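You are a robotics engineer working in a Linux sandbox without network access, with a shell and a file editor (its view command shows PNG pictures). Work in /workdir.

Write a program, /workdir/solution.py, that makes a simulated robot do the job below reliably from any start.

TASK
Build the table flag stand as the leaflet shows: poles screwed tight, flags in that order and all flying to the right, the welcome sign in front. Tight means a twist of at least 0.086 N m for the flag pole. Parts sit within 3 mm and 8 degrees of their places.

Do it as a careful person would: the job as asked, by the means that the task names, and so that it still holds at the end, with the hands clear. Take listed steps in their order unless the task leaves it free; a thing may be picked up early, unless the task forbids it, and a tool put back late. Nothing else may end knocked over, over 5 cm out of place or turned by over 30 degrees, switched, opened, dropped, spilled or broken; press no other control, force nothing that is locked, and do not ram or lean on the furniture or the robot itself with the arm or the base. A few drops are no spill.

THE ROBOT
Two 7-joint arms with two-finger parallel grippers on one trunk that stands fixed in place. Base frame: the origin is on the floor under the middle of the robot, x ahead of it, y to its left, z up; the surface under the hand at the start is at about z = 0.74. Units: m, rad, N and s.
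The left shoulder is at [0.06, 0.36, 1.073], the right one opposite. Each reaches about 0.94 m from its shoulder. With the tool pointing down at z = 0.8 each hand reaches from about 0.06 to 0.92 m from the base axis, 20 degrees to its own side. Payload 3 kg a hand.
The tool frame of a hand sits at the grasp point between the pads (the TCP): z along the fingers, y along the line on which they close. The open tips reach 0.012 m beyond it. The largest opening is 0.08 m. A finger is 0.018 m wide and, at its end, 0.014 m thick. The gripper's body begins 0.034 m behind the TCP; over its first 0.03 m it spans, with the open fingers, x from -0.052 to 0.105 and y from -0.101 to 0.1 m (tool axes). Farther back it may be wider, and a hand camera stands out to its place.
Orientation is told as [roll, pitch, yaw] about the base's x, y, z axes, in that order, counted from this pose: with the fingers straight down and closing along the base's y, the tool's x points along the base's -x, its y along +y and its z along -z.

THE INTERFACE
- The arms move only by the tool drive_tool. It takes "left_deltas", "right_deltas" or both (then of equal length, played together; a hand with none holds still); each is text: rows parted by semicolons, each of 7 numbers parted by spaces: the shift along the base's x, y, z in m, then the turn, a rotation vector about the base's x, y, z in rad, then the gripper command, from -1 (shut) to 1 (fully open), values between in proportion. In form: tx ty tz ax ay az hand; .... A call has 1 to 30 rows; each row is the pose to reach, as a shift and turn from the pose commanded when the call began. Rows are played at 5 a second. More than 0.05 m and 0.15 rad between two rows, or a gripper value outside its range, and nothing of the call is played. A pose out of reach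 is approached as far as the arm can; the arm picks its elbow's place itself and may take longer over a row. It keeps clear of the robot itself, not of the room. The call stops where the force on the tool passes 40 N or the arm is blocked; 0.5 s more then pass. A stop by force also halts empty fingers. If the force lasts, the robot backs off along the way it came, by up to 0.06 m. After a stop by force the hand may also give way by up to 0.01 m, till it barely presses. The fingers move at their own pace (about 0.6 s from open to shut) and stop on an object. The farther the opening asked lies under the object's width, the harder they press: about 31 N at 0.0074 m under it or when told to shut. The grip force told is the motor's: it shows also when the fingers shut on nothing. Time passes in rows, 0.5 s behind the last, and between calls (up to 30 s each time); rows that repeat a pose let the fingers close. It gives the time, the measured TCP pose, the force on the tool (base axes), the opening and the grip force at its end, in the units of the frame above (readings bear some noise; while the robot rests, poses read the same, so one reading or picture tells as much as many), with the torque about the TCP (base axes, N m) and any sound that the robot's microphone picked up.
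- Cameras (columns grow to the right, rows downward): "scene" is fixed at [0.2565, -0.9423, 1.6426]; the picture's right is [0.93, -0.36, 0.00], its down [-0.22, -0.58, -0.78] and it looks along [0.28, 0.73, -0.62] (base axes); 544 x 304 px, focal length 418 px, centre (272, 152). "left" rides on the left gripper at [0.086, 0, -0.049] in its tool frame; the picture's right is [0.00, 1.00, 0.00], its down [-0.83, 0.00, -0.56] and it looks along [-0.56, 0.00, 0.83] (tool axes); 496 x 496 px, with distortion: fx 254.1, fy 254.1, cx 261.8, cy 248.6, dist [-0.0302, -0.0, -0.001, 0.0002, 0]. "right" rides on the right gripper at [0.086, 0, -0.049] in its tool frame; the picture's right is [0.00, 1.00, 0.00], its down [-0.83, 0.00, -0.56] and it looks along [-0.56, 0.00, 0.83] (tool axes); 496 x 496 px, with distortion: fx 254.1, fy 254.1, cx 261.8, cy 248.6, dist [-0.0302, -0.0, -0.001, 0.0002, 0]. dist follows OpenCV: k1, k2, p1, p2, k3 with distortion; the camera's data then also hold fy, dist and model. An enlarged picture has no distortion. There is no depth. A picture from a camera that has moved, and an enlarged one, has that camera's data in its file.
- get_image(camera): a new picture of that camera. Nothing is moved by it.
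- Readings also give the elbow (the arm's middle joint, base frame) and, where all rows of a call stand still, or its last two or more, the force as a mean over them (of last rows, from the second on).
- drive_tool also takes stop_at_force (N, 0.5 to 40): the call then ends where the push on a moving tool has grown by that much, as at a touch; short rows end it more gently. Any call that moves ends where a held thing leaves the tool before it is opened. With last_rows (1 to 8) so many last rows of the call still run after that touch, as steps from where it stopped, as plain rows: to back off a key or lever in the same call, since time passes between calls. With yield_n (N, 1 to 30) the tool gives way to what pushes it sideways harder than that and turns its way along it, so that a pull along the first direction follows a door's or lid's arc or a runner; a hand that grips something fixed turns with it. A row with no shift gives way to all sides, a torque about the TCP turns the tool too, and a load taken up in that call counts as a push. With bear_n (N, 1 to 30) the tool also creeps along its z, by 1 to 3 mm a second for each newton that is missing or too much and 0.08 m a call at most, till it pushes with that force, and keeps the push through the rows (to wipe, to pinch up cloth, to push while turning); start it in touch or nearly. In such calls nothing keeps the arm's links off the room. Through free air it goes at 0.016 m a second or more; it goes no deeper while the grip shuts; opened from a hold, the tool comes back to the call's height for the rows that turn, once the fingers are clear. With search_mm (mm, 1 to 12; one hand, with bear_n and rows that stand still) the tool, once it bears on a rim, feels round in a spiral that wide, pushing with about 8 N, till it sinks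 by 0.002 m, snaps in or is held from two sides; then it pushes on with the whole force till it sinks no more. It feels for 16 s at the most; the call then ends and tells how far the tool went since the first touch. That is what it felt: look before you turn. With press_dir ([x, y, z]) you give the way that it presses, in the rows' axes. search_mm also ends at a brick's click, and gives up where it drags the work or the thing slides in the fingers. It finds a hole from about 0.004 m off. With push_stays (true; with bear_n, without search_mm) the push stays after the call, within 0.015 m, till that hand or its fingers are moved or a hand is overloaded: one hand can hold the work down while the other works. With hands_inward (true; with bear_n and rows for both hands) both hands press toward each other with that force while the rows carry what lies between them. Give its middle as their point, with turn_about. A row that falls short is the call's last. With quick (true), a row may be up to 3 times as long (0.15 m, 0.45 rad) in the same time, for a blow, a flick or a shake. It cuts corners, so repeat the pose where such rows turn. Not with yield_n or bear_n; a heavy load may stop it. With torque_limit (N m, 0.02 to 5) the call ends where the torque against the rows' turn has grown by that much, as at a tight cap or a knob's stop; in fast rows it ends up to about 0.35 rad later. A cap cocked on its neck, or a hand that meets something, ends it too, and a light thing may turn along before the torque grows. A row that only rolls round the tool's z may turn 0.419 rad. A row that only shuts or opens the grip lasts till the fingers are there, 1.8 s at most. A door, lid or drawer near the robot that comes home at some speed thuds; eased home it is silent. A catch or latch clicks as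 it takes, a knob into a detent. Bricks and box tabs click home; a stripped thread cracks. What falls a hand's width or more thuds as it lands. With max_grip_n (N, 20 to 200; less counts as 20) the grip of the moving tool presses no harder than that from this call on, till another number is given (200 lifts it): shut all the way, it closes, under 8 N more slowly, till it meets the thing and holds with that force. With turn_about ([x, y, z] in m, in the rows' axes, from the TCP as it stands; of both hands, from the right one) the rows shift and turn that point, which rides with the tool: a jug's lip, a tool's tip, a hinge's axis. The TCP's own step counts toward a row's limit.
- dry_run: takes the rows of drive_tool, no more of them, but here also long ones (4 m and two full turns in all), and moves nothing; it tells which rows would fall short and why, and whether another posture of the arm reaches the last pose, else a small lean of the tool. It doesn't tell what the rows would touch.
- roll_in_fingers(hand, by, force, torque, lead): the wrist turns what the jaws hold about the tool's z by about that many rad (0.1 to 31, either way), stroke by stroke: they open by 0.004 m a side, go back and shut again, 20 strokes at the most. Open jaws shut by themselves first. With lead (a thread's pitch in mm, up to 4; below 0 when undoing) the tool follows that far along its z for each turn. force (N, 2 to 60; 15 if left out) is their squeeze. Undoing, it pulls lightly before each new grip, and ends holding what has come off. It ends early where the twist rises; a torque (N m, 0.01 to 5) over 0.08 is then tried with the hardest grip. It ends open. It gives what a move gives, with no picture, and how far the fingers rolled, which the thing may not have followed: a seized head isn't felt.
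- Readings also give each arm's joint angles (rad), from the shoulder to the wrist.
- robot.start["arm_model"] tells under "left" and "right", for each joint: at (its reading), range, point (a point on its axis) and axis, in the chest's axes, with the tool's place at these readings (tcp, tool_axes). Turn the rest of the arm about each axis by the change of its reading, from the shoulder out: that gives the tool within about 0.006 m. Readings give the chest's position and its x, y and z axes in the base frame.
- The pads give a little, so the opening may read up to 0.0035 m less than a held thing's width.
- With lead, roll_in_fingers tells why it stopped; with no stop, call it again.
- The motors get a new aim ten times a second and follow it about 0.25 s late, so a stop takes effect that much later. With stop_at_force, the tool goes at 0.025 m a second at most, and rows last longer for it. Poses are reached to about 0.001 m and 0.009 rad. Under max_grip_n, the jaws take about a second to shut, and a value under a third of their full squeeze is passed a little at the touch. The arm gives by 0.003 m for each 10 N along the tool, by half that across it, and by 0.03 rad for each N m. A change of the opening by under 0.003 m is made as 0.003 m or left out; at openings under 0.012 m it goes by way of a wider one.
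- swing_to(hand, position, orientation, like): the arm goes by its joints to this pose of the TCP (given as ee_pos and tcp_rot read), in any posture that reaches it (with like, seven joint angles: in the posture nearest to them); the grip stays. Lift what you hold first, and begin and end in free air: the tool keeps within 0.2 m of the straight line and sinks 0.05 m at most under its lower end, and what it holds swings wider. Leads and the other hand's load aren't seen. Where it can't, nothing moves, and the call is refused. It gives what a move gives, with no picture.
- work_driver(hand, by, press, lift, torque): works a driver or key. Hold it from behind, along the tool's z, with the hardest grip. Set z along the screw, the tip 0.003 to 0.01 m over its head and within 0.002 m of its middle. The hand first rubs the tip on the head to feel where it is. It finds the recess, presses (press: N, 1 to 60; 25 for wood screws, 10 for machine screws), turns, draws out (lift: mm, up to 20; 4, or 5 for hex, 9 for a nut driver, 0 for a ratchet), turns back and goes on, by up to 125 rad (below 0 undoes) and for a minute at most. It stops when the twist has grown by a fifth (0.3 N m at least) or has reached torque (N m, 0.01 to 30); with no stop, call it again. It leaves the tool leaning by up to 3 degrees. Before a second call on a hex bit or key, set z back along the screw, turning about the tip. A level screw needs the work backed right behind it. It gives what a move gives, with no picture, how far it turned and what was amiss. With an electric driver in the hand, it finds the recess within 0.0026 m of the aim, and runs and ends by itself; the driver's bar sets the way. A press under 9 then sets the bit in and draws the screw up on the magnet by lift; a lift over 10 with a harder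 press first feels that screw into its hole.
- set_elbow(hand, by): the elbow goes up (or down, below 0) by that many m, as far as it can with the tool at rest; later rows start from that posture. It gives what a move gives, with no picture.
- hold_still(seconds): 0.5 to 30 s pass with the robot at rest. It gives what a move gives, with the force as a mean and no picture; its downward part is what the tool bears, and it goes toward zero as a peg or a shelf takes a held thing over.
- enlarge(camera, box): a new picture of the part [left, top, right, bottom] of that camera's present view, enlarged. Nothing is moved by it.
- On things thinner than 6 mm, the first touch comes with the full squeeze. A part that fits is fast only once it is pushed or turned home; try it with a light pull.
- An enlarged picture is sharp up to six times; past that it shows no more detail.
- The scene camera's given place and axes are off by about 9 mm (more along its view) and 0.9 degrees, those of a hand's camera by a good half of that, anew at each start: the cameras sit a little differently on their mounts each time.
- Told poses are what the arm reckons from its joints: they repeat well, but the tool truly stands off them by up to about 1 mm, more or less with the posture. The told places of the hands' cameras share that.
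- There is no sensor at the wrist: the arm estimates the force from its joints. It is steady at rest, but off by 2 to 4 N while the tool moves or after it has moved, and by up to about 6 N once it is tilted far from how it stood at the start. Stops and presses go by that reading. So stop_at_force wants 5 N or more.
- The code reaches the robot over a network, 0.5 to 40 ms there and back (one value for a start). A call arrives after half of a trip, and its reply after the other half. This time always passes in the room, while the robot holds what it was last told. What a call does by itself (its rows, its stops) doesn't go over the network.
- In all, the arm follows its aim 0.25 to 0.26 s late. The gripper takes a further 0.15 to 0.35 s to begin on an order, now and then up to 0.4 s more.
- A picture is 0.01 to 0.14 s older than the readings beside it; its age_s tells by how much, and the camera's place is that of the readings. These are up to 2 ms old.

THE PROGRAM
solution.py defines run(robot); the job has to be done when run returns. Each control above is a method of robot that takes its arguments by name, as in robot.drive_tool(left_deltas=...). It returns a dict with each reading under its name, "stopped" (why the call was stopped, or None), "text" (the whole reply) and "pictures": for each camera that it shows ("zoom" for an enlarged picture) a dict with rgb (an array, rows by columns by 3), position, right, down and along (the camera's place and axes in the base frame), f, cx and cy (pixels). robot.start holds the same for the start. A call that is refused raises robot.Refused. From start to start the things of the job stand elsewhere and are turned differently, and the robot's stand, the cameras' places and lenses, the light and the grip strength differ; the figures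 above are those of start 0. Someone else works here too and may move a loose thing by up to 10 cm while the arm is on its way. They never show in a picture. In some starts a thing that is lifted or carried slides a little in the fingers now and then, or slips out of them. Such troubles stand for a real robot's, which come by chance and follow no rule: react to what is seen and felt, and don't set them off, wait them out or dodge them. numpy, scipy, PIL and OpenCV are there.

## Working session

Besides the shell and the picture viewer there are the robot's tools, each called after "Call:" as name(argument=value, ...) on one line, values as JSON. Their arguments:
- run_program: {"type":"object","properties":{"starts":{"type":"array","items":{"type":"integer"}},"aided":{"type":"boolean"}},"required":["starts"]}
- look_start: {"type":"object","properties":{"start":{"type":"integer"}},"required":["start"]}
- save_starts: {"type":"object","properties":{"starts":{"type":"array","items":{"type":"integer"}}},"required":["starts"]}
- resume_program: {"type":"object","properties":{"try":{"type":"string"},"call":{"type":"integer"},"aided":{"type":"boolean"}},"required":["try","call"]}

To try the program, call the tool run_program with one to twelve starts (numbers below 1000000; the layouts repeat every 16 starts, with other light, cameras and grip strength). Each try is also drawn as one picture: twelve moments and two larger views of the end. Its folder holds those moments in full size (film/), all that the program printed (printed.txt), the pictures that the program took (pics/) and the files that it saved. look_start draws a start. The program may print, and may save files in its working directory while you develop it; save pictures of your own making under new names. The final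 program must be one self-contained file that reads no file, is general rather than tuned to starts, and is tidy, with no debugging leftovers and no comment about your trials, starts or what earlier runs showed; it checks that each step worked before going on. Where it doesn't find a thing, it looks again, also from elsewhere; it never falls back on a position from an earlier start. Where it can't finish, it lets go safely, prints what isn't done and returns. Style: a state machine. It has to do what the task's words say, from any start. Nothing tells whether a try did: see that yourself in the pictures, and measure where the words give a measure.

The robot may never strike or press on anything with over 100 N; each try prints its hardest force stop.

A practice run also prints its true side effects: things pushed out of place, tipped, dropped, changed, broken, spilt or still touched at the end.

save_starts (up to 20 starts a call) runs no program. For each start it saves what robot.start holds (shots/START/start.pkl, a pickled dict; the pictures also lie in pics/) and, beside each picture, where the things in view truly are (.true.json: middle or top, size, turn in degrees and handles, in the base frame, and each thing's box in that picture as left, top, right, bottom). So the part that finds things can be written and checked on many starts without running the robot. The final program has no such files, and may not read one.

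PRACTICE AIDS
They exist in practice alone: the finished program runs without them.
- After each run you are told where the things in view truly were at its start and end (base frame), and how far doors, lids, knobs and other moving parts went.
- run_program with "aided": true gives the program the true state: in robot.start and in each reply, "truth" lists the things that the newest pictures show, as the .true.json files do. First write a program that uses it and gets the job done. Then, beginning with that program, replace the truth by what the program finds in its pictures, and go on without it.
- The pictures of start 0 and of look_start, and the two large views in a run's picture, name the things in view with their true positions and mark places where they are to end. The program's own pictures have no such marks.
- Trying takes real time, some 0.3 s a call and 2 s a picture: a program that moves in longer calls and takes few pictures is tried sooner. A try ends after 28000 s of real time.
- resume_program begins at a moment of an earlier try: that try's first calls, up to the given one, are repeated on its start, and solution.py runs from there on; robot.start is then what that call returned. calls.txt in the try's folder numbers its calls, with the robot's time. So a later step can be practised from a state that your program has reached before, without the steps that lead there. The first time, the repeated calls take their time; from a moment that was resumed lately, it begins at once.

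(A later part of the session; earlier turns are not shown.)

```bash
cd /workdir && cat src/c_vision.py src/d_survey.py
```

```text
# ------------------------------------------------------------------ pictures

CAMERA_TILT = math.atan2(0.562, 0.827)
MOUNT = Pose([0.086, 0.0, -0.049], np.array([[0, 1, 0],
                                             [-math.cos(CAMERA_TILT), 0, -math.sin(CAMERA_TILT)],
                                             [-math.sin(CAMERA_TILT), 0, math.cos(CAMERA_TILT)]]).T)
FEWEST_SIGHTS = 8       # that a calibration may rest on


class Camera:
    """What has been learned about one hand's camera."""

    def __init__(self):
        self.mend = np.zeros(6)     # from its told pose to its true one
        self.lift = 0.0             # added to the arm's heights, so that the table is at TABLE
        self.grey = np.zeros(3)     # the tints that it gives to the table
        self.calibrated = False


class View:
    """One undistorted picture of a hand camera."""

    def __init__(self, picture, camera, opening=0.08):
        self.rgb = picture["rgb"]
        self.camera = camera
        self.opening = opening
        self.carried = []           # the pieces of what the hand held
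        self.f = picture["f"]
        self.centre = np.array([picture["cx"], picture["cy"]]) - 0.5
        axes = np.array([picture["right"], picture["down"], picture["along"]]).T
        self.told = Pose(picture["position"], Rotation.from_matrix(axes).as_matrix())
        self.size = self.rgb.shape[1], self.rgb.shape[0]

    @property
    def eye(self):
        return self.told.nudged(self.camera.mend).raised(self.camera.lift)

    @property
    def tool(self):
        return (self.told @ MOUNT.inverse()).raised(self.camera.lift)

    def project(self, points, eye=None):
        eye = eye or self.eye
        q = (np.asarray(points) - eye.p) @ eye.R
        return self.f * q[..., :2] / np.maximum(q[..., 2:], 0.005) + self.centre

    def ray(self, pixel):
        return self.eye.R @ np.r_[(np.asarray(pixel) - self.centre) / self.f, 1.0]

    def on_level(self, pixel, z):
        """Where the ray through a pixel meets the level z."""
        ray, origin = self.ray(pixel), self.eye.p
        return origin + ray * (z - origin[2]) / ray[2]

    def scale(self, point):
        """Pixels per metre at a point."""
        eye = self.eye
        return self.f / max(0.02, (point - eye.p) @ eye.R[:, 2])

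    def tints(self, blur=1.0):
        """Maps of log red/green, log green/blue and log brightness, counted from the table's."""
        logs = np.log(cv2.GaussianBlur(self.rgb.astype(np.float32), (0, 0), blur) + 8)
        grey = self.camera.grey.astype(np.float32)
        return logs[..., 0] - logs[..., 1] - grey[0], logs[..., 1] - logs[..., 2] - grey[1], logs[..., 1] - grey[2]

    def cover(self, pieces):
        """The mask of the pixels that convex pieces (in the base frame) cover."""
        mask = np.zeros(self.rgb.shape[:2], np.uint8)
        for piece in pieces:
            hull = cv2.convexHull(np.clip(self.project(piece), -2e4, 2e4).astype(np.float32))
            cv2.fillConvexPoly(mask, np.round(16 * hull).astype(np.int32), 1, shift=4)
        return mask

    def hand_pieces(self):
        """The fingers and the gripper's body, a little too large, in the base frame."""
        half = self.opening / 2 / MM
        pieces = [brick((-26, 26), (-105, 105), (-45, -33.5))]
        for side in (-1, 1):
            pieces.append(brick((-10.5, 10.5), side * (half + np.array([-1.5, 16])), (-13, 13.5)))
            pieces.append(np.r_[brick((-11, 11), side * (half + np.array([5, 18])), (-5,)),
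                                brick((-13, 13), side * (half + np.array([3, 30])), (-36, -24))])
        tool = self.tool
        return [tool(piece) for piece in pieces]


def ramp(value, low, high):
    return np.clip((value - low) / (high - low), 0, 1)


def brass(a, b, light):
    return np.minimum(b, 1.0)


def steel(a, b, light):
    return light - 1.5 * np.clip(b, -0.1, 0.4)


def likeness(tint):
    """A feature that is highest where the picture has this tint."""
    return lambda a, b, light: -np.minimum(np.hypot(a - tint[0], b - tint[1]), 0.8)


def outline(view, pieces, hidden, step=3.0):
    """Points along the visible outline of convex pieces: where they are in space, and their normals in the picture."""
    blocked = view.cover(pieces) | hidden
    points, normals = [], []
    for piece in pieces:
        pixels = view.project(piece)
        corners = cv2.convexHull(pixels.astype(np.float32), returnPoints=False)[:, 0]
        following = np.roll(corners, -1)
        edge = pixels[following] - pixels[corners]
        length = np.linalg.norm(edge, axis=1) + 1e-9
        way = np.r_[0, np.cumsum(length)]
        along = np.arange(step / 2, way[-1], max(step, way[-1] / 1500))
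        k = np.searchsorted(way, along) - 1
        share = ((along - way[k]) / length[k])[:, None]
        point = piece[corners[k]] * (1 - share) + piece[following[k]] * share
        normal = np.c_[edge[k, 1], -edge[k, 0]] / length[k, None]
        outside = np.round(view.project(point) + 2 * normal).astype(int)
        seen = np.all((outside > 4) & (outside < np.array(view.size) - 5), axis=1)
        seen[seen] = blocked[outside[seen, 1], outside[seen, 0]] == 0
        points.append(point[seen])
        normals.append(normal[seen])
    return np.concatenate(points), np.concatenate(normals)


def best_overlay(feature, pixels, normals, reach, stretch):
    """An outline's pixels, shifted by up to reach and stretched by up to that share, where they lie best on edges."""
    smooth = cv2.GaussianBlur(cv2.pyrDown(feature), (0, 0), 0.7)
    slope = np.dstack([cv2.Sobel(smooth, -1, 1, 0), cv2.Sobel(smooth, -1, 0, 1)]) / 16
    slope /= np.linalg.norm(slope, axis=2, keepdims=True) + 0.02
    rarity = 1 / (((normals @ normals[::4].T) ** 4).mean(1) + 0.05)    # so that the ends of a slim shape count, too
    inward = -normals * rarity[:, None] / rarity.sum()
    reach = max(1, round(reach / 2))
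    border = reach + 60
    slope = cv2.copyMakeBorder(slope, *[border] * 4, cv2.BORDER_CONSTANT)
    offsets = np.arange(-reach, reach + 1) / reach
    dislike = 0.03 * (offsets[:, None] ** 2 + offsets ** 2)
    spokes = pixels - pixels.mean(0)
    count = min(6, int(stretch * np.abs(spokes).max() / 3))
    tries = []
    for share in np.linspace(-1, 1, 2 * count + 1) * bool(count):
        stretched = pixels + share * min(stretch, 0.2) * spokes
        spots = np.round(stretched / 2).astype(int) + border
        low, high = spots.min(0), spots.max(0) + 1
        template = np.zeros((high[1] - low[1], high[0] - low[0], 2), np.float32)
        np.add.at(template, (spots[:, 1] - low[1], spots[:, 0] - low[0]), inward)
        window = slope[low[1] - reach:high[1] + reach, low[0] - reach:high[0] + reach]
        _, score, _, corner = cv2.minMaxLoc(cv2.matchTemplate(window, template, cv2.TM_CCORR) - dislike)
        tries.append((score - 0.02 * share ** 2, stretched + 2 * (np.array(corner) - reach)))
    return max(tries, key=lambda scored: scored[0])[1]


def nearest_edges(feature, pixels, normals, reach):
    """How far along each normal the feature falls off most steeply, and by how much."""
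    steps = np.arange(-reach - 1.5, reach + 1.6, 0.5)
    spots = (pixels[:, None] + normals[:, None] * steps[:, None]).astype(np.float32)
    profile = cv2.remap(feature, spots[..., 0], spots[..., 1], cv2.INTER_CUBIC, borderMode=cv2.BORDER_REPLICATE)
    fall = profile[:, :-4] - profile[:, 4:]
    k = fall[:, 1:-1].argmax(1) + 1
    before, peak, after = (fall[np.arange(len(k)), k + j] for j in (-1, 0, 1))
    return steps[k + 2] + 0.5 * np.clip(0.5 * (before - after) / np.minimum(before - 2 * peak + after, -1e-6), -1, 1), peak


def fit(views, shape, guess, feature, spread, reach, behind=(), pivot=ORIGIN):
    """Lays a shape's outline onto pictures.

    spread tells how far (mm, mrad) the pose may differ from the guess, along and about the axes of the pivot,
    a pose in the shape's frame; reach is how far off the guess may look; behind lists pieces that hide the shape.
    Returns the pose and the share of the outline that has an edge under it.
    """
    spread = np.maximum(np.array(spread, float), 1e-3)
    maps = [feature(*view.tints()).astype(np.float32) for view in views]
    eyes = [view.eye for view in views]
    masks = [cv2.dilate(view.cover(view.hand_pieces() + list(behind)), np.ones((7, 7), np.uint8)) for view in views]
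    anchor = guess @ pivot

    def posed(x):
        return anchor.nudged(x[:6] * spread * MM) @ pivot.inverse()

    def misfit(x, matches):
        pose = posed(x)
        gaps = [weight * (((view.project(pose(own), eye) - spots) * normals).sum(1) + x[6])
                for view, eye, own, normals, spots, weight in matches]
        return np.concatenate(gaps)

    x = np.zeros(7)
    for window in (None, 7, 4, 3, 3):
        pose, matches, hits = posed(x), [], []
        for view, eye, picture, mask in zip(views, eyes, maps, masks):
            points, normals = outline(view, [pose(piece) for piece in shape], mask)
            if len(points) < 12:
                continue
            pixels, scale = view.project(points), view.scale(points.mean(0))
            if window is None:
                depth = min(reach, MM * np.linalg.norm(spread[:3] * (view.eye.R[:, 2] @ anchor.R)))
                spots = best_overlay(picture, pixels, normals, reach * scale, depth * scale / view.f)
                weight = np.ones(len(pixels))
            else:
                grain = max(1.0, 0.18 * MM * scale)
                offset, strength = nearest_edges(picture, pixels, normals, round(window * grain))
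                spots = pixels + normals * offset[:, None]
                miss = (offset - x[6]) / grain
                weight = ramp(strength, 0.02, 0.10) / np.sqrt(1 + (miss / (0.35 * window)) ** 2)
                hits.extend((strength > 0.04) & (np.abs(miss) < 1.6))
            matches.append((view, eye, pose.inverse()(points), normals, spots, weight * min(1.0, 6 / math.sqrt(len(points)))))
        if len(matches) < len(views) / 2:
            return guess, 0.0
        x = least_squares(lambda y: np.r_[misfit(y, matches), y], x, max_nfev=8).x
    return posed(x), float(np.mean(hits))


def calibrate(camera, groups, shape, place, screens):
    """Finds a camera's true place on the hand from pictures of one standing part.

    The pictures of a group share the arm's posture, and so its small error.
    Returns whether the pictures agree with each other; the camera is changed only if they do.
    """
    middle = np.concatenate(shape).mean(0)
    sights = []
    for number, views in enumerate(groups):
        for view in views:
            pose, quality = fit([view], shape, Pose(place), brass, (30, 30, 10, 0, 0, 0), 25 * MM, screens)
            if quality > 0.5:
                sights.append((number, view, view.project(pose(middle)), view.scale(place) * MM))

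    def misses(x):
        errors = MM * x[9:].reshape(-1, 3)
        return np.concatenate([(view.project(place + middle + MM * x[6:9] + errors[number],
                                             view.told.nudged(MM * x[:6])) - pixel) / scale
                               for number, view, pixel, scale in sights])

    weights = np.r_[[1 / 8] * 3, [1 / 12] * 3, 1 / 30, 1 / 30, 1 / 5, [1 / 0.2] * (3 * len(groups))]
    while len(sights) >= FEWEST_SIGHTS:
        x = least_squares(lambda y: np.r_[misses(y) / 0.07, y * weights], np.zeros(len(weights))).x
        errors = np.abs(misses(x))
        if errors.max() < 0.6:
            camera.mend, camera.lift, camera.calibrated = MM * x[:6], -MM * x[8], True
            return True
        del sights[errors.argmax() // 2]
    return False


# ------------------------------------------------------------------ the survey

class Survey:
    """Pictures of the whole table, fused into maps seen from above, one level at a time."""

    CELL = 2.5 * MM
    CORNER = np.array([0.22, -0.70])
    SIZE = (360, 620)

    def __init__(self, views):
        self.views = views
        self.tints = [view.tints(0.7) for view in views]
        self.clear = [1 - cv2.dilate(view.cover(view.hand_pieces() + view.carried), np.ones((31, 31), np.uint8))
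                      for view in views]
        self.x, self.y = (self.CORNER[k] + self.CELL * index for k, index in enumerate(np.indices(self.SIZE)))

    def hide(self, pieces):
        """Leaves out what these pieces cover, so that tall things cast no ghosts."""
        for view, clear in zip(self.views, self.clear):
            clear[cv2.dilate(view.cover(pieces), np.ones((9, 9), np.uint8)) > 0] = 0

    def level(self, z, *memberships):
        """For each membership function, its mean over the pictures that show each cell at height z."""
        cells = np.dstack([self.x, self.y, np.full(self.SIZE, z)])
        sums = np.zeros((len(memberships) + 1,) + self.SIZE, np.float32)
        for view, tints, clear in zip(self.views, self.tints, self.clear):
            u, v = np.moveaxis(np.clip(view.project(cells), -9, 999).astype(np.float32), 2, 0)
            nearness = (0.3 ** 2 / ((cells - view.eye.p) ** 2).sum(2)) ** 2
            weight = cv2.remap(clear, u, v, cv2.INTER_NEAREST) * nearness
            sums[-1] += weight
            for k, membership in enumerate(memberships):
                sums[k] += weight * cv2.remap(membership(*tints).astype(np.float32), u, v, cv2.INTER_LINEAR)
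        return sums[:-1] / (sums[-1] + 1e-4)

    def mean_over(self, level, inside, radius, yaw=0.0):
        """A map's mean round each cell, over the offsets (x, y in a frame turned by yaw) that inside accepts."""
        n = round(radius / self.CELL)
        dx, dy = (np.indices((2 * n + 1, 2 * n + 1)) - n) * self.CELL
        kernel = inside(dx * math.cos(yaw) + dy * math.sin(yaw), dy * math.cos(yaw) - dx * math.sin(yaw))
        return cv2.filter2D(level, -1, (kernel / kernel.sum()).astype(np.float32), borderType=cv2.BORDER_CONSTANT)

    def over_ring(self, level, inner, outer):
        return self.mean_over(level, lambda x, y: (np.hypot(x, y) >= inner) & (np.hypot(x, y) <= outer), outer)

    def peak(self, score):
        cell = np.unravel_index(score.argmax(), score.shape)
        return np.array([self.x[cell], self.y[cell], TABLE]), float(score[cell])

    def best_pose(self, score_map, yaws):
        """The pose and the score of the highest peak of score_map(yaw)."""
        yaw = max(yaws, key=lambda angle: score_map(angle).max())
        yaw = max(yaw + np.radians(np.arange(-3, 3.1, 1)), key=lambda angle: score_map(angle).max())
        place, value = self.peak(score_map(yaw))
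        return Pose(place, yawed(yaw)), value

    def slab(self, inner, outer, half_x, half_y, yaw):
        """How well a rectangle round each cell holds the map inner and is framed by the map outer."""
        def grown(by):
            return lambda x, y: (np.abs(x) < half_x + by) & (np.abs(y) < half_y + by)

        radius = math.hypot(half_x, half_y) + 0.03
        frame = self.mean_over(outer, lambda x, y: grown(0.018)(x, y) & ~grown(0.002)(x, y), radius, yaw)
        return self.mean_over(inner, grown(0), radius, yaw) * (0.2 + frame)

    def within(self, place, radius):
        return np.hypot(self.x - place[0], self.y - place[1]) < radius

    def floors(self, fixtures):
        """The levels that a part can rest on, each with the mask of its cells."""
        floors, bare = [], np.ones(self.SIZE, bool)
        for fixture in fixtures:
            inside = fixture.covers(np.dstack([self.x, self.y, np.zeros(self.SIZE)]))
            floors.append((fixture.top, inside))
            bare &= ~inside
        return [(TABLE, bare)] + floors

    def loose_parts(self, fixtures):
        """The places of the rosettes and of the standing finials, each list with the clearest first."""
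        found = []
        taken = np.zeros(self.SIZE, bool)
        for height, core, ring, least in ((7 * MM, 13 * MM, (23 * MM, 30 * MM), 0.62), (21 * MM, 5 * MM, (15 * MM, 22 * MM), 0.4)):
            score, floor = np.zeros(self.SIZE), np.zeros(self.SIZE)
            for z, inside in self.floors(fixtures):
                metal, bare = self.level(z + height, is_brass, is_table)
                if z > TABLE:
                    metal, bare = self.level(z + height, is_bright_brass, lambda *tints: 1 - is_bright_brass(*tints))
                score += inside * self.over_ring(metal, 0, core) * ramp(self.over_ring(bare, *ring), 0.3, 0.75)
                floor[inside] = z
            places = []
            while len(places) < len(STUD_PLACES):
                place, value = self.peak(np.where(taken, 0, score))
                if value < least:
                    break
                places.append(at_height(place, floor[self.within(place, MM)][0]))
                taken |= self.within(place, core + 14 * MM)
            found.append(places)
        return found

    def moved(self, fixture):
        """The new pose of a base, block or rack if it has been moved, else None."""
        corners = fixture.shape[0]
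        middle, half = fixture.pose @ Pose(corners.mean(0)), np.ptp(corners, axis=0) / 2
        wood, bare = self.level(fixture.top, is_dark_wood if fixture.kind == "base" else is_light_wood, is_table)

        def score(yaw, radius=0.13):
            return self.within(middle.p, radius) * self.slab(wood, bare, half[0], half[1], yaw)

        pose, value = self.best_pose(score, middle.yaw + np.radians(np.arange(-36, 37, 6)))
        if value < 1.08 * score(middle.yaw, 4 * MM).max() + 0.02:
            return None
        return Pose(at_height(pose.p, middle.p[2]), pose.R) @ Pose(-corners.mean(0))

    def base(self):
        wood, bare, light = self.level(BASE_TOP, is_dark_wood, is_table, lambda a, b, light: light)
        pose, value = self.best_pose(lambda yaw: self.slab(wood, bare, 0.19, 0.045, yaw), np.radians(np.arange(0, 180, 6)))
        if value < 0.5:
            return None
        pose = Pose(at_height(pose.p, BASE_TOP), pose.R)

        def slot_depth(candidate):
            across = SLOT_PLACE[1] + MM * np.arange(-12, 11, 2.0)
            points = candidate(np.array([[(x, y, 0) for x in np.linspace(-0.05, 0.05, 21)] for y in across]))
            cells = ((points[..., :2] - self.CORNER) / self.CELL).astype(np.float32)
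            profile = cv2.remap(light, cells[..., 1], cells[..., 0], cv2.INTER_LINEAR).mean(1)
            return np.max(np.minimum(profile[:-6], profile[6:]) - profile[3:-3])

        return max(pose, Pose(pose.p, pose.R @ yawed(math.pi)), key=slot_depth)

    def block(self):
        """The block that holds the poles, and the places of the poles that stand in it."""
        wood, bare = self.level(BLOCK_TOP, is_light_wood, is_table)
        metal = np.minimum(*(self.level(BLOCK_TOP + height, is_brass)[0] for height in (0.015, 0.04)))

        def score(yaw):
            feet = self.mean_over(metal, lambda x, y: np.hypot(np.abs(x) - 0.035, np.abs(y) - 0.035) < 0.006, 0.06, yaw)
            return self.slab(wood, bare, 0.07, 0.07, yaw) * (1 + 2 * feet)

        pose, value = self.best_pose(score, np.radians(np.arange(-45, 45, 6)))
        if value < 0.8:
            return None, []
        pose = Pose(at_height(pose.p, BLOCK_FLOOR), pose.R)
        return pose, [place for place in pose(BLOCK_HOLES)
                      if metal[self.within(place, 0.008)].max() > 0.6]

    def flags(self):
        """The flags in the rack, by colour: the foot of the sleeve, with x toward the free end."""
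        members = [lambda a, b, light, tint=tint: ramp(np.hypot(a - tint[0], b - tint[1]), 0.5, 0.3)
                   for tint in FLAG_TINTS.values()]
        high = self.level(RACK_TOP + FLAG_HEIGHT - 4 * MM, *members)
        over = self.level(RACK_TOP + FLAG_HEIGHT + 14 * MM, *members)
        maps = dict(zip(FLAG_TINTS, high * (1 - 0.8 * over)))
        anchor, _ = self.peak(self.over_ring(maps["green"], 0, 0.05) * self.over_ring(maps["red"], 0, 0.1))
        near = self.within(anchor, 0.18)

        def panels(yaw):
            return {colour: self.peak(near * self.mean_over(
                level, lambda x, y: (np.abs(x) < 0.045) & (np.abs(y) < 0.004), 0.046, yaw)) for colour, level in maps.items()}

        yaw = max(np.radians(np.arange(-150, -29, 3)), key=lambda angle: sum(v for _, v in panels(angle).values()))
        return {colour: Pose(at_height(place, RACK_TOP), yawed(yaw)) @ Pose([-39.5 * MM, 0, 0])
                for colour, (place, value) in panels(yaw).items() if value > 0.2}

    def wall(self):
        """Points on the wall that runs along the table's left edge; the right edge is the one that shows well."""
        bare = self.level(TABLE, is_table)[0][(self.x[:, 0] > 0.35) & (self.x[:, 0] < 0.6)].mean(0)
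        y = self.y[0, np.argmax(bare > 0.5)] + TABLE_WIDTH
        return np.array([(x, y, z) for x in np.arange(0.2, 1.0, 0.025) for z in np.arange(TABLE, 1.4, 0.025)])

    def clutter(self, known):
        """Points on the walls of whatever else borders on the bare table, leaving out the known pieces."""
        self.hide(known)
        other, paper = self.level(TABLE, lambda *tints: 1 - is_table(*tints), is_paper)
        other = (cv2.GaussianBlur(other, (0, 0), 1.5) > 0.55).astype(np.uint8)
        other = cv2.morphologyEx(other, cv2.MORPH_OPEN, np.ones((5, 5), np.uint8))
        other = cv2.morphologyEx(other, cv2.MORPH_CLOSE, np.ones((7, 7), np.uint8))
        count, labels, stats, _ = cv2.connectedComponentsWithStats(other)
        large = (stats[:, cv2.CC_STAT_AREA] > 1500) & (np.arange(count) > 0)
        other = large[labels].astype(np.uint8)
        rim = other > cv2.erode(other, np.ones((3, 3), np.uint8))
        leaflet = self.over_ring(paper * other, 0, 0.025) > 0.4 * self.over_ring(np.float32(other), 0, 0.025)
        return np.array([(*(self.CORNER + self.CELL * (cell + 1.5) + (0.45 * height * leaflet[tuple(cell)], 0)), TABLE + height)
                         for cell in np.unique(np.argwhere(rim) // 4, axis=0) * 4 for height in np.arange(0.005, 0.13, 0.02)])


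def is_table(a, b, light):
    return ramp(np.hypot(a, 0.7 * b), 0.16, 0.08) * ramp(light, 0.34, 0.24)


def is_paper(a, b, light):
    return ramp(np.hypot(a, 0.7 * b), 0.16, 0.08) * ramp(light, 0.24, 0.34)


def is_brass(a, b, light):
    return ramp(b, 0.3, 0.55) * ramp(np.abs(a - 0.2), 0.5, 0.35)


def is_bright_brass(a, b, light):
    """Brass, as against light wood."""
    return ramp(b, 0.5, 0.75) * ramp(np.abs(a - 0.2), 0.5, 0.35)


def is_dark_wood(a, b, light):
    return ramp(a, 0.06, 0.14) * ramp(b - a, 0.1, 0.02) * ramp(a, 0.8, 0.6)


def is_light_wood(a, b, light):
    return ramp(a, 0.08, 0.15) * ramp(b, 0.15, 0.25) * ramp(b - a, -0.02, 0.06)


def table_tint(views):
    """The tints that a camera gives to the table: the commonest ones in the middle of the work area."""
    cells = np.array([(x, y, TABLE) for x in np.arange(0.35, 0.85, 0.01) for y in np.arange(-0.25, 0.45, 0.01)])
    samples = []
    for view in views:
        u, v = np.round(view.project(cells)).astype(int).T
        seen = (u >= 0) & (u < view.size[0]) & (v >= 0) & (v < 0.7 * view.size[1])
        samples.append(np.dstack(view.tints(2.0))[v[seen], u[seen]] + view.camera.grey)
    samples = np.concatenate(samples)
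    tint = np.median(samples, 0)
    for radius in (0.15, 0.08):
        tint = np.median(samples[np.linalg.norm((samples - tint)[:, :2], axis=1) < radius], 0)
    return tint
```

```bash
cd /workdir && cat src/e_arm.py src/f_room.py src/g_scene.py
```

```text
# ------------------------------------------------------------------ the arms

UPPER_ARM, FOREARM, HAND_LENGTH = 0.327, 0.393, 0.207


class Trouble(Exception):
    """A step did not go as it should; the job looks again and has another try."""


class Arm:
    """One arm with its gripper and its camera.  Its poses are told in the frame that the camera sees."""

    TRAVEL, NEAR, GENTLE, CREEP = 40 * MM, 15 * MM, 4 * MM, 1 * MM      # lengths of a row
    OPEN = 0.08

    def __init__(self, robot, name):
        self.robot, self.name = robot, name
        self.side = 1 if name == "left" else -1
        self.shoulder = np.array([0.06, 0.36 * self.side, 1.073])
        self.camera = Camera()
        self.skew = np.zeros(6)     # from the told pose of the tool to the one that its camera is told at
        self.asked = self.OPEN      # the opening last asked for
        self.loaded = False         # whether a part should be in the fingers
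        self.shunned = []           # poses at which something has gone wrong
        self.reply = robot.start

    def reading(self, key):
        return np.array(self.reply[f"{self.name}_{key}"], float)

    @property
    def told(self):
        roll, pitch, yaw = self.reading("tcp_rot")
        return Pose(self.reading("ee_pos"), tool_frame(yaw, pitch, roll))

    @property
    def pose(self):
        told = self.told
        return Pose(told.p + self.skew[:3], turn(self.skew[3:]) @ told.R).raised(self.camera.lift)

    @property
    def opening(self):
        return float(self.reading("opening"))

    def holds(self):
        return self.asked == 0 and self.opening > 0.15 * MM

    # -------- reach

    def azimuth(self, point):
        return math.atan2(point[1] - self.shoulder[1], point[0] - self.shoulder[0])

    def twist(self, pose):
        """A pose's tilt (a rotation vector) and how far its last joint is from the middle of its range."""
        axis = np.cross(-UP, pose.R[:, 2])
        tilt = axis / (np.linalg.norm(axis) + 1e-12) * math.acos(np.clip(-pose.R[2, 2], -1, 1))
        yaw = Pose(pose.p, turn(-tilt) @ pose.R).yaw
        return tilt, wrap(yaw - self.azimuth(pose.p) + self.side * math.pi / 4)

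    def twisted(self, point, tilt, twist):
        return Pose(point, turn(tilt) @ tool_frame(twist + self.azimuth(point) - self.side * math.pi / 4))

    def wrist(self, pose, forearm=None):
        """The wrist's centre; it lies beside the tool's axis, on the side that the forearm comes from."""
        along = pose.R[:, 2]
        flange = pose.p - HAND_LENGTH * along
        back = self.shoulder - flange if forearm is None else forearm
        return flange + 0.088 * unit(back - (back @ along) * along)

    def posture(self, pose):
        """The wrist, the forearm's axis from there, and the elbow, when the elbow is as high as it can be."""
        wrist = self.wrist(pose)
        for _ in range(2):
            way, length = unit(self.shoulder - wrist), np.linalg.norm(self.shoulder - wrist)
            out = unit(UP - way[2] * way)
            angle = math.acos(min(1.0, (FOREARM ** 2 + length ** 2 - UPPER_ARM ** 2) / (2 * FOREARM * length)))
            forearm = math.cos(angle + 0.212) * way + math.sin(angle + 0.212) * out
            wrist = self.wrist(pose, forearm)
        return wrist, forearm, wrist + FOREARM * (math.cos(angle) * way + math.sin(angle) * out)

    def wrung(self, pose, most=1.5):
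        """How far the last joint is from the middle of its range; a lean to the side adds to the twist, by so much at most."""
        twist, forearm = self.twist(pose)[1], self.posture(pose)[1] @ pose.R
        return abs(twist + np.clip(wrap(math.atan2(forearm[1], forearm[0]) + self.side * math.pi / 4 - twist), -most, most))

    def forearm_roll(self, pose):
        """How far the forearm has to roll, so that the wrist bends toward a pose that leans far."""
        wrist, forearm, _ = self.posture(pose)
        inward, bend = (unit(np.cross(forearm, way) + 1e-9) for way in (self.shoulder - wrist, pose.R[:, 2]))
        return math.acos(np.clip(inward @ bend, -1, 1))

    def joints(self, pose):
        """The joint angles that give an upright pose, with the elbow as high as it can be."""
        wrist, forearm, elbow = self.posture(pose)
        heading = self.azimuth(wrist)
        ahead = yawed(heading)[:, 0]
        lean = math.atan2((elbow - self.shoulder) @ ahead, elbow[2] - self.shoulder[2]) - 0.255
        slope = math.atan2(forearm[2], -forearm @ ahead)
        return [-self.side * heading, lean, 0.0, math.pi / 2 + slope - lean, 0.0, math.pi / 2 - slope,
                self.side * self.twist(pose)[1] - math.pi / 4]

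    def slack(self, pose):
        """How much farther the arm could stretch at this pose."""
        return 0.712 - np.linalg.norm(self.wrist(pose) - self.shoulder)

    def pulled_in(self, pose):
        """The pose, moved level toward the shoulder as far as it takes to reach it with ease."""
        inward = unit(at_height(self.shoulder - pose.p, 0))
        for _ in range(60):
            if self.slack(pose) > 4 * MM:
                break
            pose = pose.shifted(5 * MM * inward)
        return pose

    def upright(self, pose):
        return self.pulled_in(self.twisted(pose.p, np.zeros(3), self.twist(pose)[1]))

    # -------- moving

    def call(self, control, **arguments):
        """Uses one of the robot's controls; returns why it was stopped, or None."""
        self.reply = control(**arguments)
        signs = {"leant on": "it touched something", "out of reach": "it fell short"}
        stop = self.reply["stopped"] or next((why for sign, why in signs.items() if sign in self.reply["text"]), None)
        if self.loaded and (not self.holds() or "left the tool" in (stop or "")):
            raise Trouble(f"the part has slipped out of the {self.name} hand")
        return stop

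    def line(self, start, goal, step):
        """The poses of the rows along a straight line, turning the way that the last joint can."""
        (tilt, twist), (last_tilt, last_twist) = self.twist(start), self.twist(goal)
        first_yaw, last_yaw = twist + self.azimuth(start.p), last_twist + self.azimuth(goal.p)
        angle = abs(last_yaw - first_yaw) + np.linalg.norm(last_tilt - tilt)
        count = max(1, math.ceil(np.linalg.norm(goal.p - start.p) / step - 1e-6), math.ceil(angle / 0.13))
        poses = []
        for share in np.arange(1, count + 1) / count:
            point = start.p + share * (goal.p - start.p)
            poses.append(self.twisted(point, tilt + share * (last_tilt - tilt),
                                      first_yaw + share * (last_yaw - first_yaw) - self.azimuth(point)))
        return poses

    def rows(self, start, poses):
        grip = 2 * self.asked / self.OPEN - 1
        return "; ".join(" ".join(f"{value:.6f}" for value in (*(pose.p - start.p), *turn_of(pose.R @ start.R.T), grip))
                         for pose in poses)

    def play(self, poses, **options):
        """Drives through the poses; returns why it was stopped, or None."""
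        start = self.pose
        for first in range(0, len(poses), 22):
            batch = poses[first:first + 22]
            stop = self.call(self.robot.drive_tool, **{f"{self.name}_deltas": self.rows(start, batch)}, **options)
            if stop:
                return stop
            start = batch[-1]
        return None

    def follow(self, poses, **options):
        """Drives through poses that should be free."""
        goal = poses[-1]
        stop = self.play(poses + [goal], **options)
        if not stop and 2.5 * MM < np.linalg.norm(self.pose.p - goal.p) < 25 * MM:
            stop = self.play(self.line(self.pose, goal, self.NEAR) + [goal], **options)
        if stop or np.linalg.norm(self.pose.p - goal.p) > 5 * MM:
            raise Trouble(f"the {self.name} arm did not arrive ({stop or 'it fell short'})")

    def move(self, goal, step=NEAR, **options):
        self.follow(self.line(self.pose, goal, step), **options)

    def settle(self, goal, within=0.4 * MM, point=(0, 0, 0)):
        """Corrects what the last move has left at a point of the tool; by halves, since small moves overshoot."""
        for _ in range(4):
            pose = self.pose
            angle = turn_of(goal.R @ pose.R.T)
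            if np.linalg.norm((goal(point) - pose(point)) * (1, 1, 0.5)) < within and np.linalg.norm(angle) < 0.008:
                return
            self.move(Pose(pose.p + 0.6 * (goal.p - pose.p), turn(0.6 * angle) @ pose.R))

    def feel(self, shift, step=CREEP, force=7):
        """Goes straight on until the tool touches something; returns whether it did."""
        start = self.pose
        stop = self.play(self.line(start, start.shifted(shift), step), stop_at_force=force)
        if stop and "force on the tool" not in stop:
            raise Trouble(f"the {self.name} arm was held up ({stop})")
        return stop is not None

    def jaws(self, opening):
        self.asked = opening
        return self.play([self.pose] * 5)

    def swing_to(self, goal):
        """Goes by the joints to an upright pose in free air.  This also undoes the drift of the elbow."""
        stop = self.call(self.robot.swing_to, hand=self.name, position=goal.p.tolist(),
                         orientation=[0.0, 0.0, goal.yaw], like=self.joints(goal))
        if stop:
            raise Trouble(f"the {self.name} arm did not arrive ({stop})")

    def can_follow(self, poses):
        """Asks the robot whether it could drive along these poses."""
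        spots = poses[::-math.ceil(len(poses) / 30)][::-1]
        answer = self.robot.dry_run(**{f"{self.name}_deltas": self.rows(self.pose, spots)})
        return not answer.get(f"{self.name} hand would fall short")

    # -------- looking

    def picture(self, box):
        picture = self.robot.enlarge(camera=self.name, box=[round(edge) for edge in box])["pictures"]["zoom"]
        view = View(picture, self.camera, self.opening)
        tool, told = view.told @ MOUNT.inverse(), self.told
        self.skew = np.r_[tool.p - told.p, turn_of(tool.R @ told.R.T)]
        return view

    def look(self, points, margin):
        """A picture of some points and what lies within the margin round them."""
        seen = (self.pose @ MOUNT).nudged(self.camera.mend).inverse()(np.atleast_2d(points))
        depth = np.maximum(seen[:, 2:], 0.02)
        pixels, rim = 254 * seen[:, :2] / depth + (262, 249), 254 * margin / depth
        low, high = (pixels - rim).min(0), (pixels + rim).max(0)
        half = np.clip((high - low).max() / 2, 42, 247)
        middle = np.clip((low + high) / 2, half, 495 - half)
        return self.picture([*(middle - half), *(middle + half)])


# ------------------------------------------------------------------ keeping clear

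def skin(shape, spacing=6 * MM):
    """Points all over a shape's surface."""
    points = []
    for piece in shape:
        for corners in piece[ConvexHull(piece, qhull_options="QJ").simplices]:
            count = math.ceil(np.linalg.norm(corners - np.roll(corners, 1, 0), axis=1).max() / spacing * 1.5)
            shares = np.array([(i, j, count - i - j) for i in range(count + 1) for j in range(count + 1 - i)]) / count
            points.append(shares @ corners)
    points = np.concatenate(points)
    points = points[np.argsort(-points[:, 2])]
    return points[np.unique(np.floor(points / spacing), axis=0, return_index=True)[1]]


BODY_BOXES = MM * np.array([[(-24, -101, -70), (24, 101, -34)], [(-31, -102, -135), (31, 102, -70)],
                            [(-52, -18, -90), (-20, 18, -41)], [(24, -9, -100), (75, 9, -55)],
                            [(70, -17, -88), (108, 17, -40)]])


def finger_boxes(opening):
    inner = opening / 2 / MM
    boxes = np.array([[(-9, inner, -12), (9, inner + 14, 12)], [(-11, inner, -34), (11, inner + 26, -12)]])
    return MM * np.concatenate([boxes, np.sort(boxes * (1, -1, 1), axis=1)])


def hand_boxes(opening):
    return np.concatenate([finger_boxes(opening), BODY_BOXES])


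def box_pieces(boxes):
    return [brick(*box.T / MM) for box in boxes]


def box_gap(pose, boxes, points=np.zeros((0, 3)), floor=TABLE):
    """The least distance from boxes in the tool's frame to the points and to the floor."""
    own = pose.inverse()(points)
    gap = min(np.linalg.norm(own - np.clip(own, low, high), axis=1).min(initial=1.0) for low, high in boxes)
    return min(gap, pose.p[2] + (boxes * pose.R[2]).min(1).sum(1).min() - floor)


def link_gap(arm, pose, points):
    """The least distance from the wrist and the forearm to the points."""
    wrist, forearm, elbow = arm.posture(pose)
    along = pose.R[:, 2]
    flange, fork = pose.p - HAND_LENGTH * along, wrist + 0.19 * forearm
    inward = arm.side * np.cross(unit(wrist - flange), along)
    rods = [(flange + 0.07 * along, flange - 0.04 * along, 0.048), (flange, wrist, 0.052), (fork, elbow, 0.062),
            (wrist + 0.082 * inward, fork + 0.035 * inward, 0.05), (wrist + 0.03 * inward, fork, 0.04)]
    gaps = []
    for a, b, radius in rods:
        share = np.clip((points - a) @ (b - a) / ((b - a) @ (b - a)), 0, 1)
        gaps.append(np.linalg.norm(points - a - share[:, None] * (b - a), axis=1).min(initial=1.0) - radius)
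    return min(gaps)


def effort(arm, poses, opening, points):
    """How awkward it is for an arm to take these poses among the points: the worst one counts, inf if it can't."""
    worst = 0.0
    twists = [arm.twist(pose) for pose in poses]
    slacks = [arm.slack(pose) for pose in poses]
    if min(slacks) < 0 or max(slacks) > 0.45 or max(abs(twist) for _, twist in twists) > 2.5:
        return math.inf
    for pose, (tilt, twist), slack in zip(poses, twists, slacks):
        near = points[np.linalg.norm(points - pose.p, axis=1) < 0.2]
        fingers = box_gap(pose, finger_boxes(opening), near)
        if fingers < 0.5 * MM:
            return math.inf
        links = link_gap(arm, pose, points[points[:, 2] > TABLE + 0.05])
        body = min(box_gap(pose, BODY_BOXES, near), links / 2 - 4 * MM)     # the arm picks its posture itself
        twist = max(abs(twist), arm.wrung(pose))
        if body < 3 * MM or twist > 2.6:
            return math.inf
        worst = max(worst, 3 * math.exp(-body / 0.012) + math.exp(-fingers / 0.005) + math.exp(-slack / 0.012)
                    + 0.04 * twist ** 2 + np.linalg.norm(tilt))
    return worst + sum(1.5 for pose in arm.shunned if flat_distance(pose.p, poses[0].p) < 0.07
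                       and np.linalg.norm(turn_of(pose.R.T @ poses[0].R)) < 0.45)


# ------------------------------------------------------------------ what stands where

SHAPES = {"base": BASE, "block": BLOCK, "rack": RACK, "stud": STUD, "peg": PEG,
          "rosette": ROSETTE, "pole": POLE, "flag": FLAG, "finial": FINIAL, "sign": SIGN}
FIXTURES = ("base", "block", "rack")
STEPS = ("rosette", "pole", "flag", "finial", "sign")      # in the leaflet's order
ROUND = ("rosette", "pole", "finial")
SKINS = {kind: skin(shape, (10 if kind in FIXTURES else 6) * MM) for kind, shape in SHAPES.items()}

# Heights over the base's top: where a part's foot ends up, and the top of what it goes onto.
FINIAL_DEPTH = 12 * MM
SEATS = {"stud": 0.0, "rosette": 0.0, "pole": ROSETTE_HEIGHT, "flag": ROSETTE_HEIGHT + SHOULDER_HEIGHT,
         "finial": ROSETTE_HEIGHT + POLE_LENGTH - FINIAL_DEPTH}
ENTRIES = {"rosette": STUD_HEIGHT, "pole": STUD_HEIGHT, "flag": ROSETTE_HEIGHT + POLE_LENGTH,
           "finial": ROSETTE_HEIGHT + POLE_LENGTH}
POSTS = range(len(STUD_PLACES))
SLOT_POST = len(STUD_PLACES)


class Thing:
    """Something on the table, with the pose that it was last seen in."""

    def __init__(self, kind, pose, colour=None, post=None):
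        self.kind, self.pose, self.colour = kind, pose, colour
        self.post = post        # once it is mounted: the number of its stud from the left, or SLOT_POST
        self.fetched = False    # whether it has been brought nearer
        self.done = False       # whether it has been found to sit as it should
        self.spun = 0.0         # how far a pole has been spun on its thread
        self.mends = 0          # how often it has been taken hold of again on its post
        self.pushes = 0         # how often it has been pushed since it fell
        self.doubts = 0         # how often in a row it has been missed at its pose

    @property
    def shape(self):
        return SHAPES[self.kind]

    @property
    def pieces(self):
        return [self.pose(piece) for piece in self.shape]

    @property
    def points(self):
        return self.pose(SKINS[self.kind])

    @property
    def corners(self):
        return np.concatenate(self.pieces)

    @property
    def top(self):
        return self.corners[:, 2].max()

    @property
    def standing(self):
        return self.pose.R[2, 2] > 0.99

    def covers(self, points):
        """Whether points lie over a fixture."""
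        own = self.pose.inverse()(points)[..., :2]
        return np.all((own > self.shape[0].min(0)[:2]) & (own < self.shape[0].max(0)[:2]), axis=-1)

    @property
    def feature(self):
        """What sets it off from its background."""
        return likeness(FLAG_TINTS[self.colour]) if self.colour else steel if self.kind == "sign" else brass

    @property
    def golden(self):
        return self.kind in ("stud", "rosette", "pole", "finial") or self.colour == "yellow"


class Scene:
    def __init__(self):
        self.things = []
        self.clutter = np.zeros((0, 3))
        self.wall = np.zeros((0, 3))

    def find(self, kind, post=None):
        return next((thing for thing in self.things if (thing.kind, thing.post) == (kind, post)), None)

    def loose(self, *kinds):
        return [thing for thing in self.things if thing.kind in kinds and thing.post is None]

    def at_hand(self, *kinds):
        """The loose parts that are known to stand upright."""
        return [part for part in self.loose(*kinds) if part.standing and not part.doubts]

    def fallen(self):
        return [part for part in self.loose(*STEPS) if not part.standing and not part.doubts]

    def mounted(self, kind):
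        return [thing for thing in self.things if thing.kind == kind and thing.post is not None]

    def on_post(self, post):
        return [thing for thing in self.things if thing.post == post]

    def shift_post(self, post, shift):
        """Moves a post with all that is on it, and lays the base under the posts anew."""
        for thing in self.on_post(post):
            thing.pose = thing.pose.shifted(at_height(shift, 0))
        studs = np.array([self.find("stud", post).pose.p for post in POSTS])
        along = STUD_PLACES[:, 0] @ studs
        axes = yawed(math.atan2(along[1], along[0]))
        self.find("base").pose = Pose(studs.mean(0) - axes @ STUD_PLACES.mean(0), axes)

    def move_fixture(self, fixture, pose):
        """Moves a base, block or rack with all that stands on it."""
        shift = pose @ fixture.pose.inverse()
        for thing in [thing for thing in self.things if thing.kind not in FIXTURES and fixture.covers(thing.pose.p)] + [fixture]:
            thing.pose, thing.doubts = shift @ thing.pose, 0

    def empty_posts(self, kind):
        return [post for post in ([SLOT_POST] if kind == "sign" else POSTS) if not self.find(kind, post)]

    def posts_for(self, part):
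        """The empty posts that a part may go to, from the right."""
        return [post for post in self.empty_posts(part.kind)[::-1] if part.kind != "flag" or FLAG_ORDER[post] == part.colour]

    def post_under(self, part):
        """The empty post that a part stands on or over, if any."""
        return next((post for post in self.posts_for(part) if part.kind == self.step and part.pose.R[2, 2] > 0.9
                     and flat_distance(part.pose.p, self.seat(part.kind, post).p) < 4 * MM), None)

    def sunk(self, part):
        """A part's pose; a pole that stands over the block is in a hole, which hides its foot."""
        block = self.find("block")
        if part.kind != "pole" or not part.standing or not block.covers(part.pose.p):
            return part.pose
        return Pose(at_height(min(block.pose(BLOCK_HOLES), key=lambda hole: flat_distance(hole, part.pose.p)), BLOCK_FLOOR))

    def peg_under(self, part):
        return next((peg for peg in self.loose("peg") if part.standing and flat_distance(part.pose.p, peg.pose.p) < 6 * MM), None)

    @property
    def step(self):
        """The kind of part whose turn it is; None when all are done."""
        return next((kind for kind in STEPS if self.empty_posts(kind) or not all(part.done for part in self.mounted(kind))), None)

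    def seat(self, kind, post):
        """The pose that a part is to end in."""
        if kind == "sign":
            return self.slot.raised(-SLOT_DEPTH)
        return Pose(at_height(self.find("stud", post).pose.p, BASE_TOP + SEATS[kind]), self.find("base").pose.R)

    def floor(self, point):
        """The height of the table or the fixture that is under a point."""
        return max([TABLE] + [fixture.top for fixture in self.loose(*FIXTURES) if fixture.covers(point)])

    def laid(self, kind, pose):
        """A part as it would rest on what is under its middle."""
        part = Thing(kind, pose)
        return Thing(kind, pose.raised(self.floor(part.points.mean(0)) - part.corners[:, 2].min()))

    @property
    def slot(self):
        return self.find("base").pose @ Pose(SLOT_PLACE)

    def points(self, *left_out):
        return np.concatenate([self.clutter, self.wall] + [thing.points for thing in self.things if thing not in left_out])

    def points_later(self, thing):
        """The points that will be there once the poles stand on the base and it is this thing's turn."""
        stand = [self.seat(kind, post)(SKINS[kind]) for kind in ("pole", "flag", "finial") for post in POSTS]
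        return np.concatenate([self.points(thing, *self.loose(*STEPS[:STEPS.index(thing.kind)]))] + stand)
```

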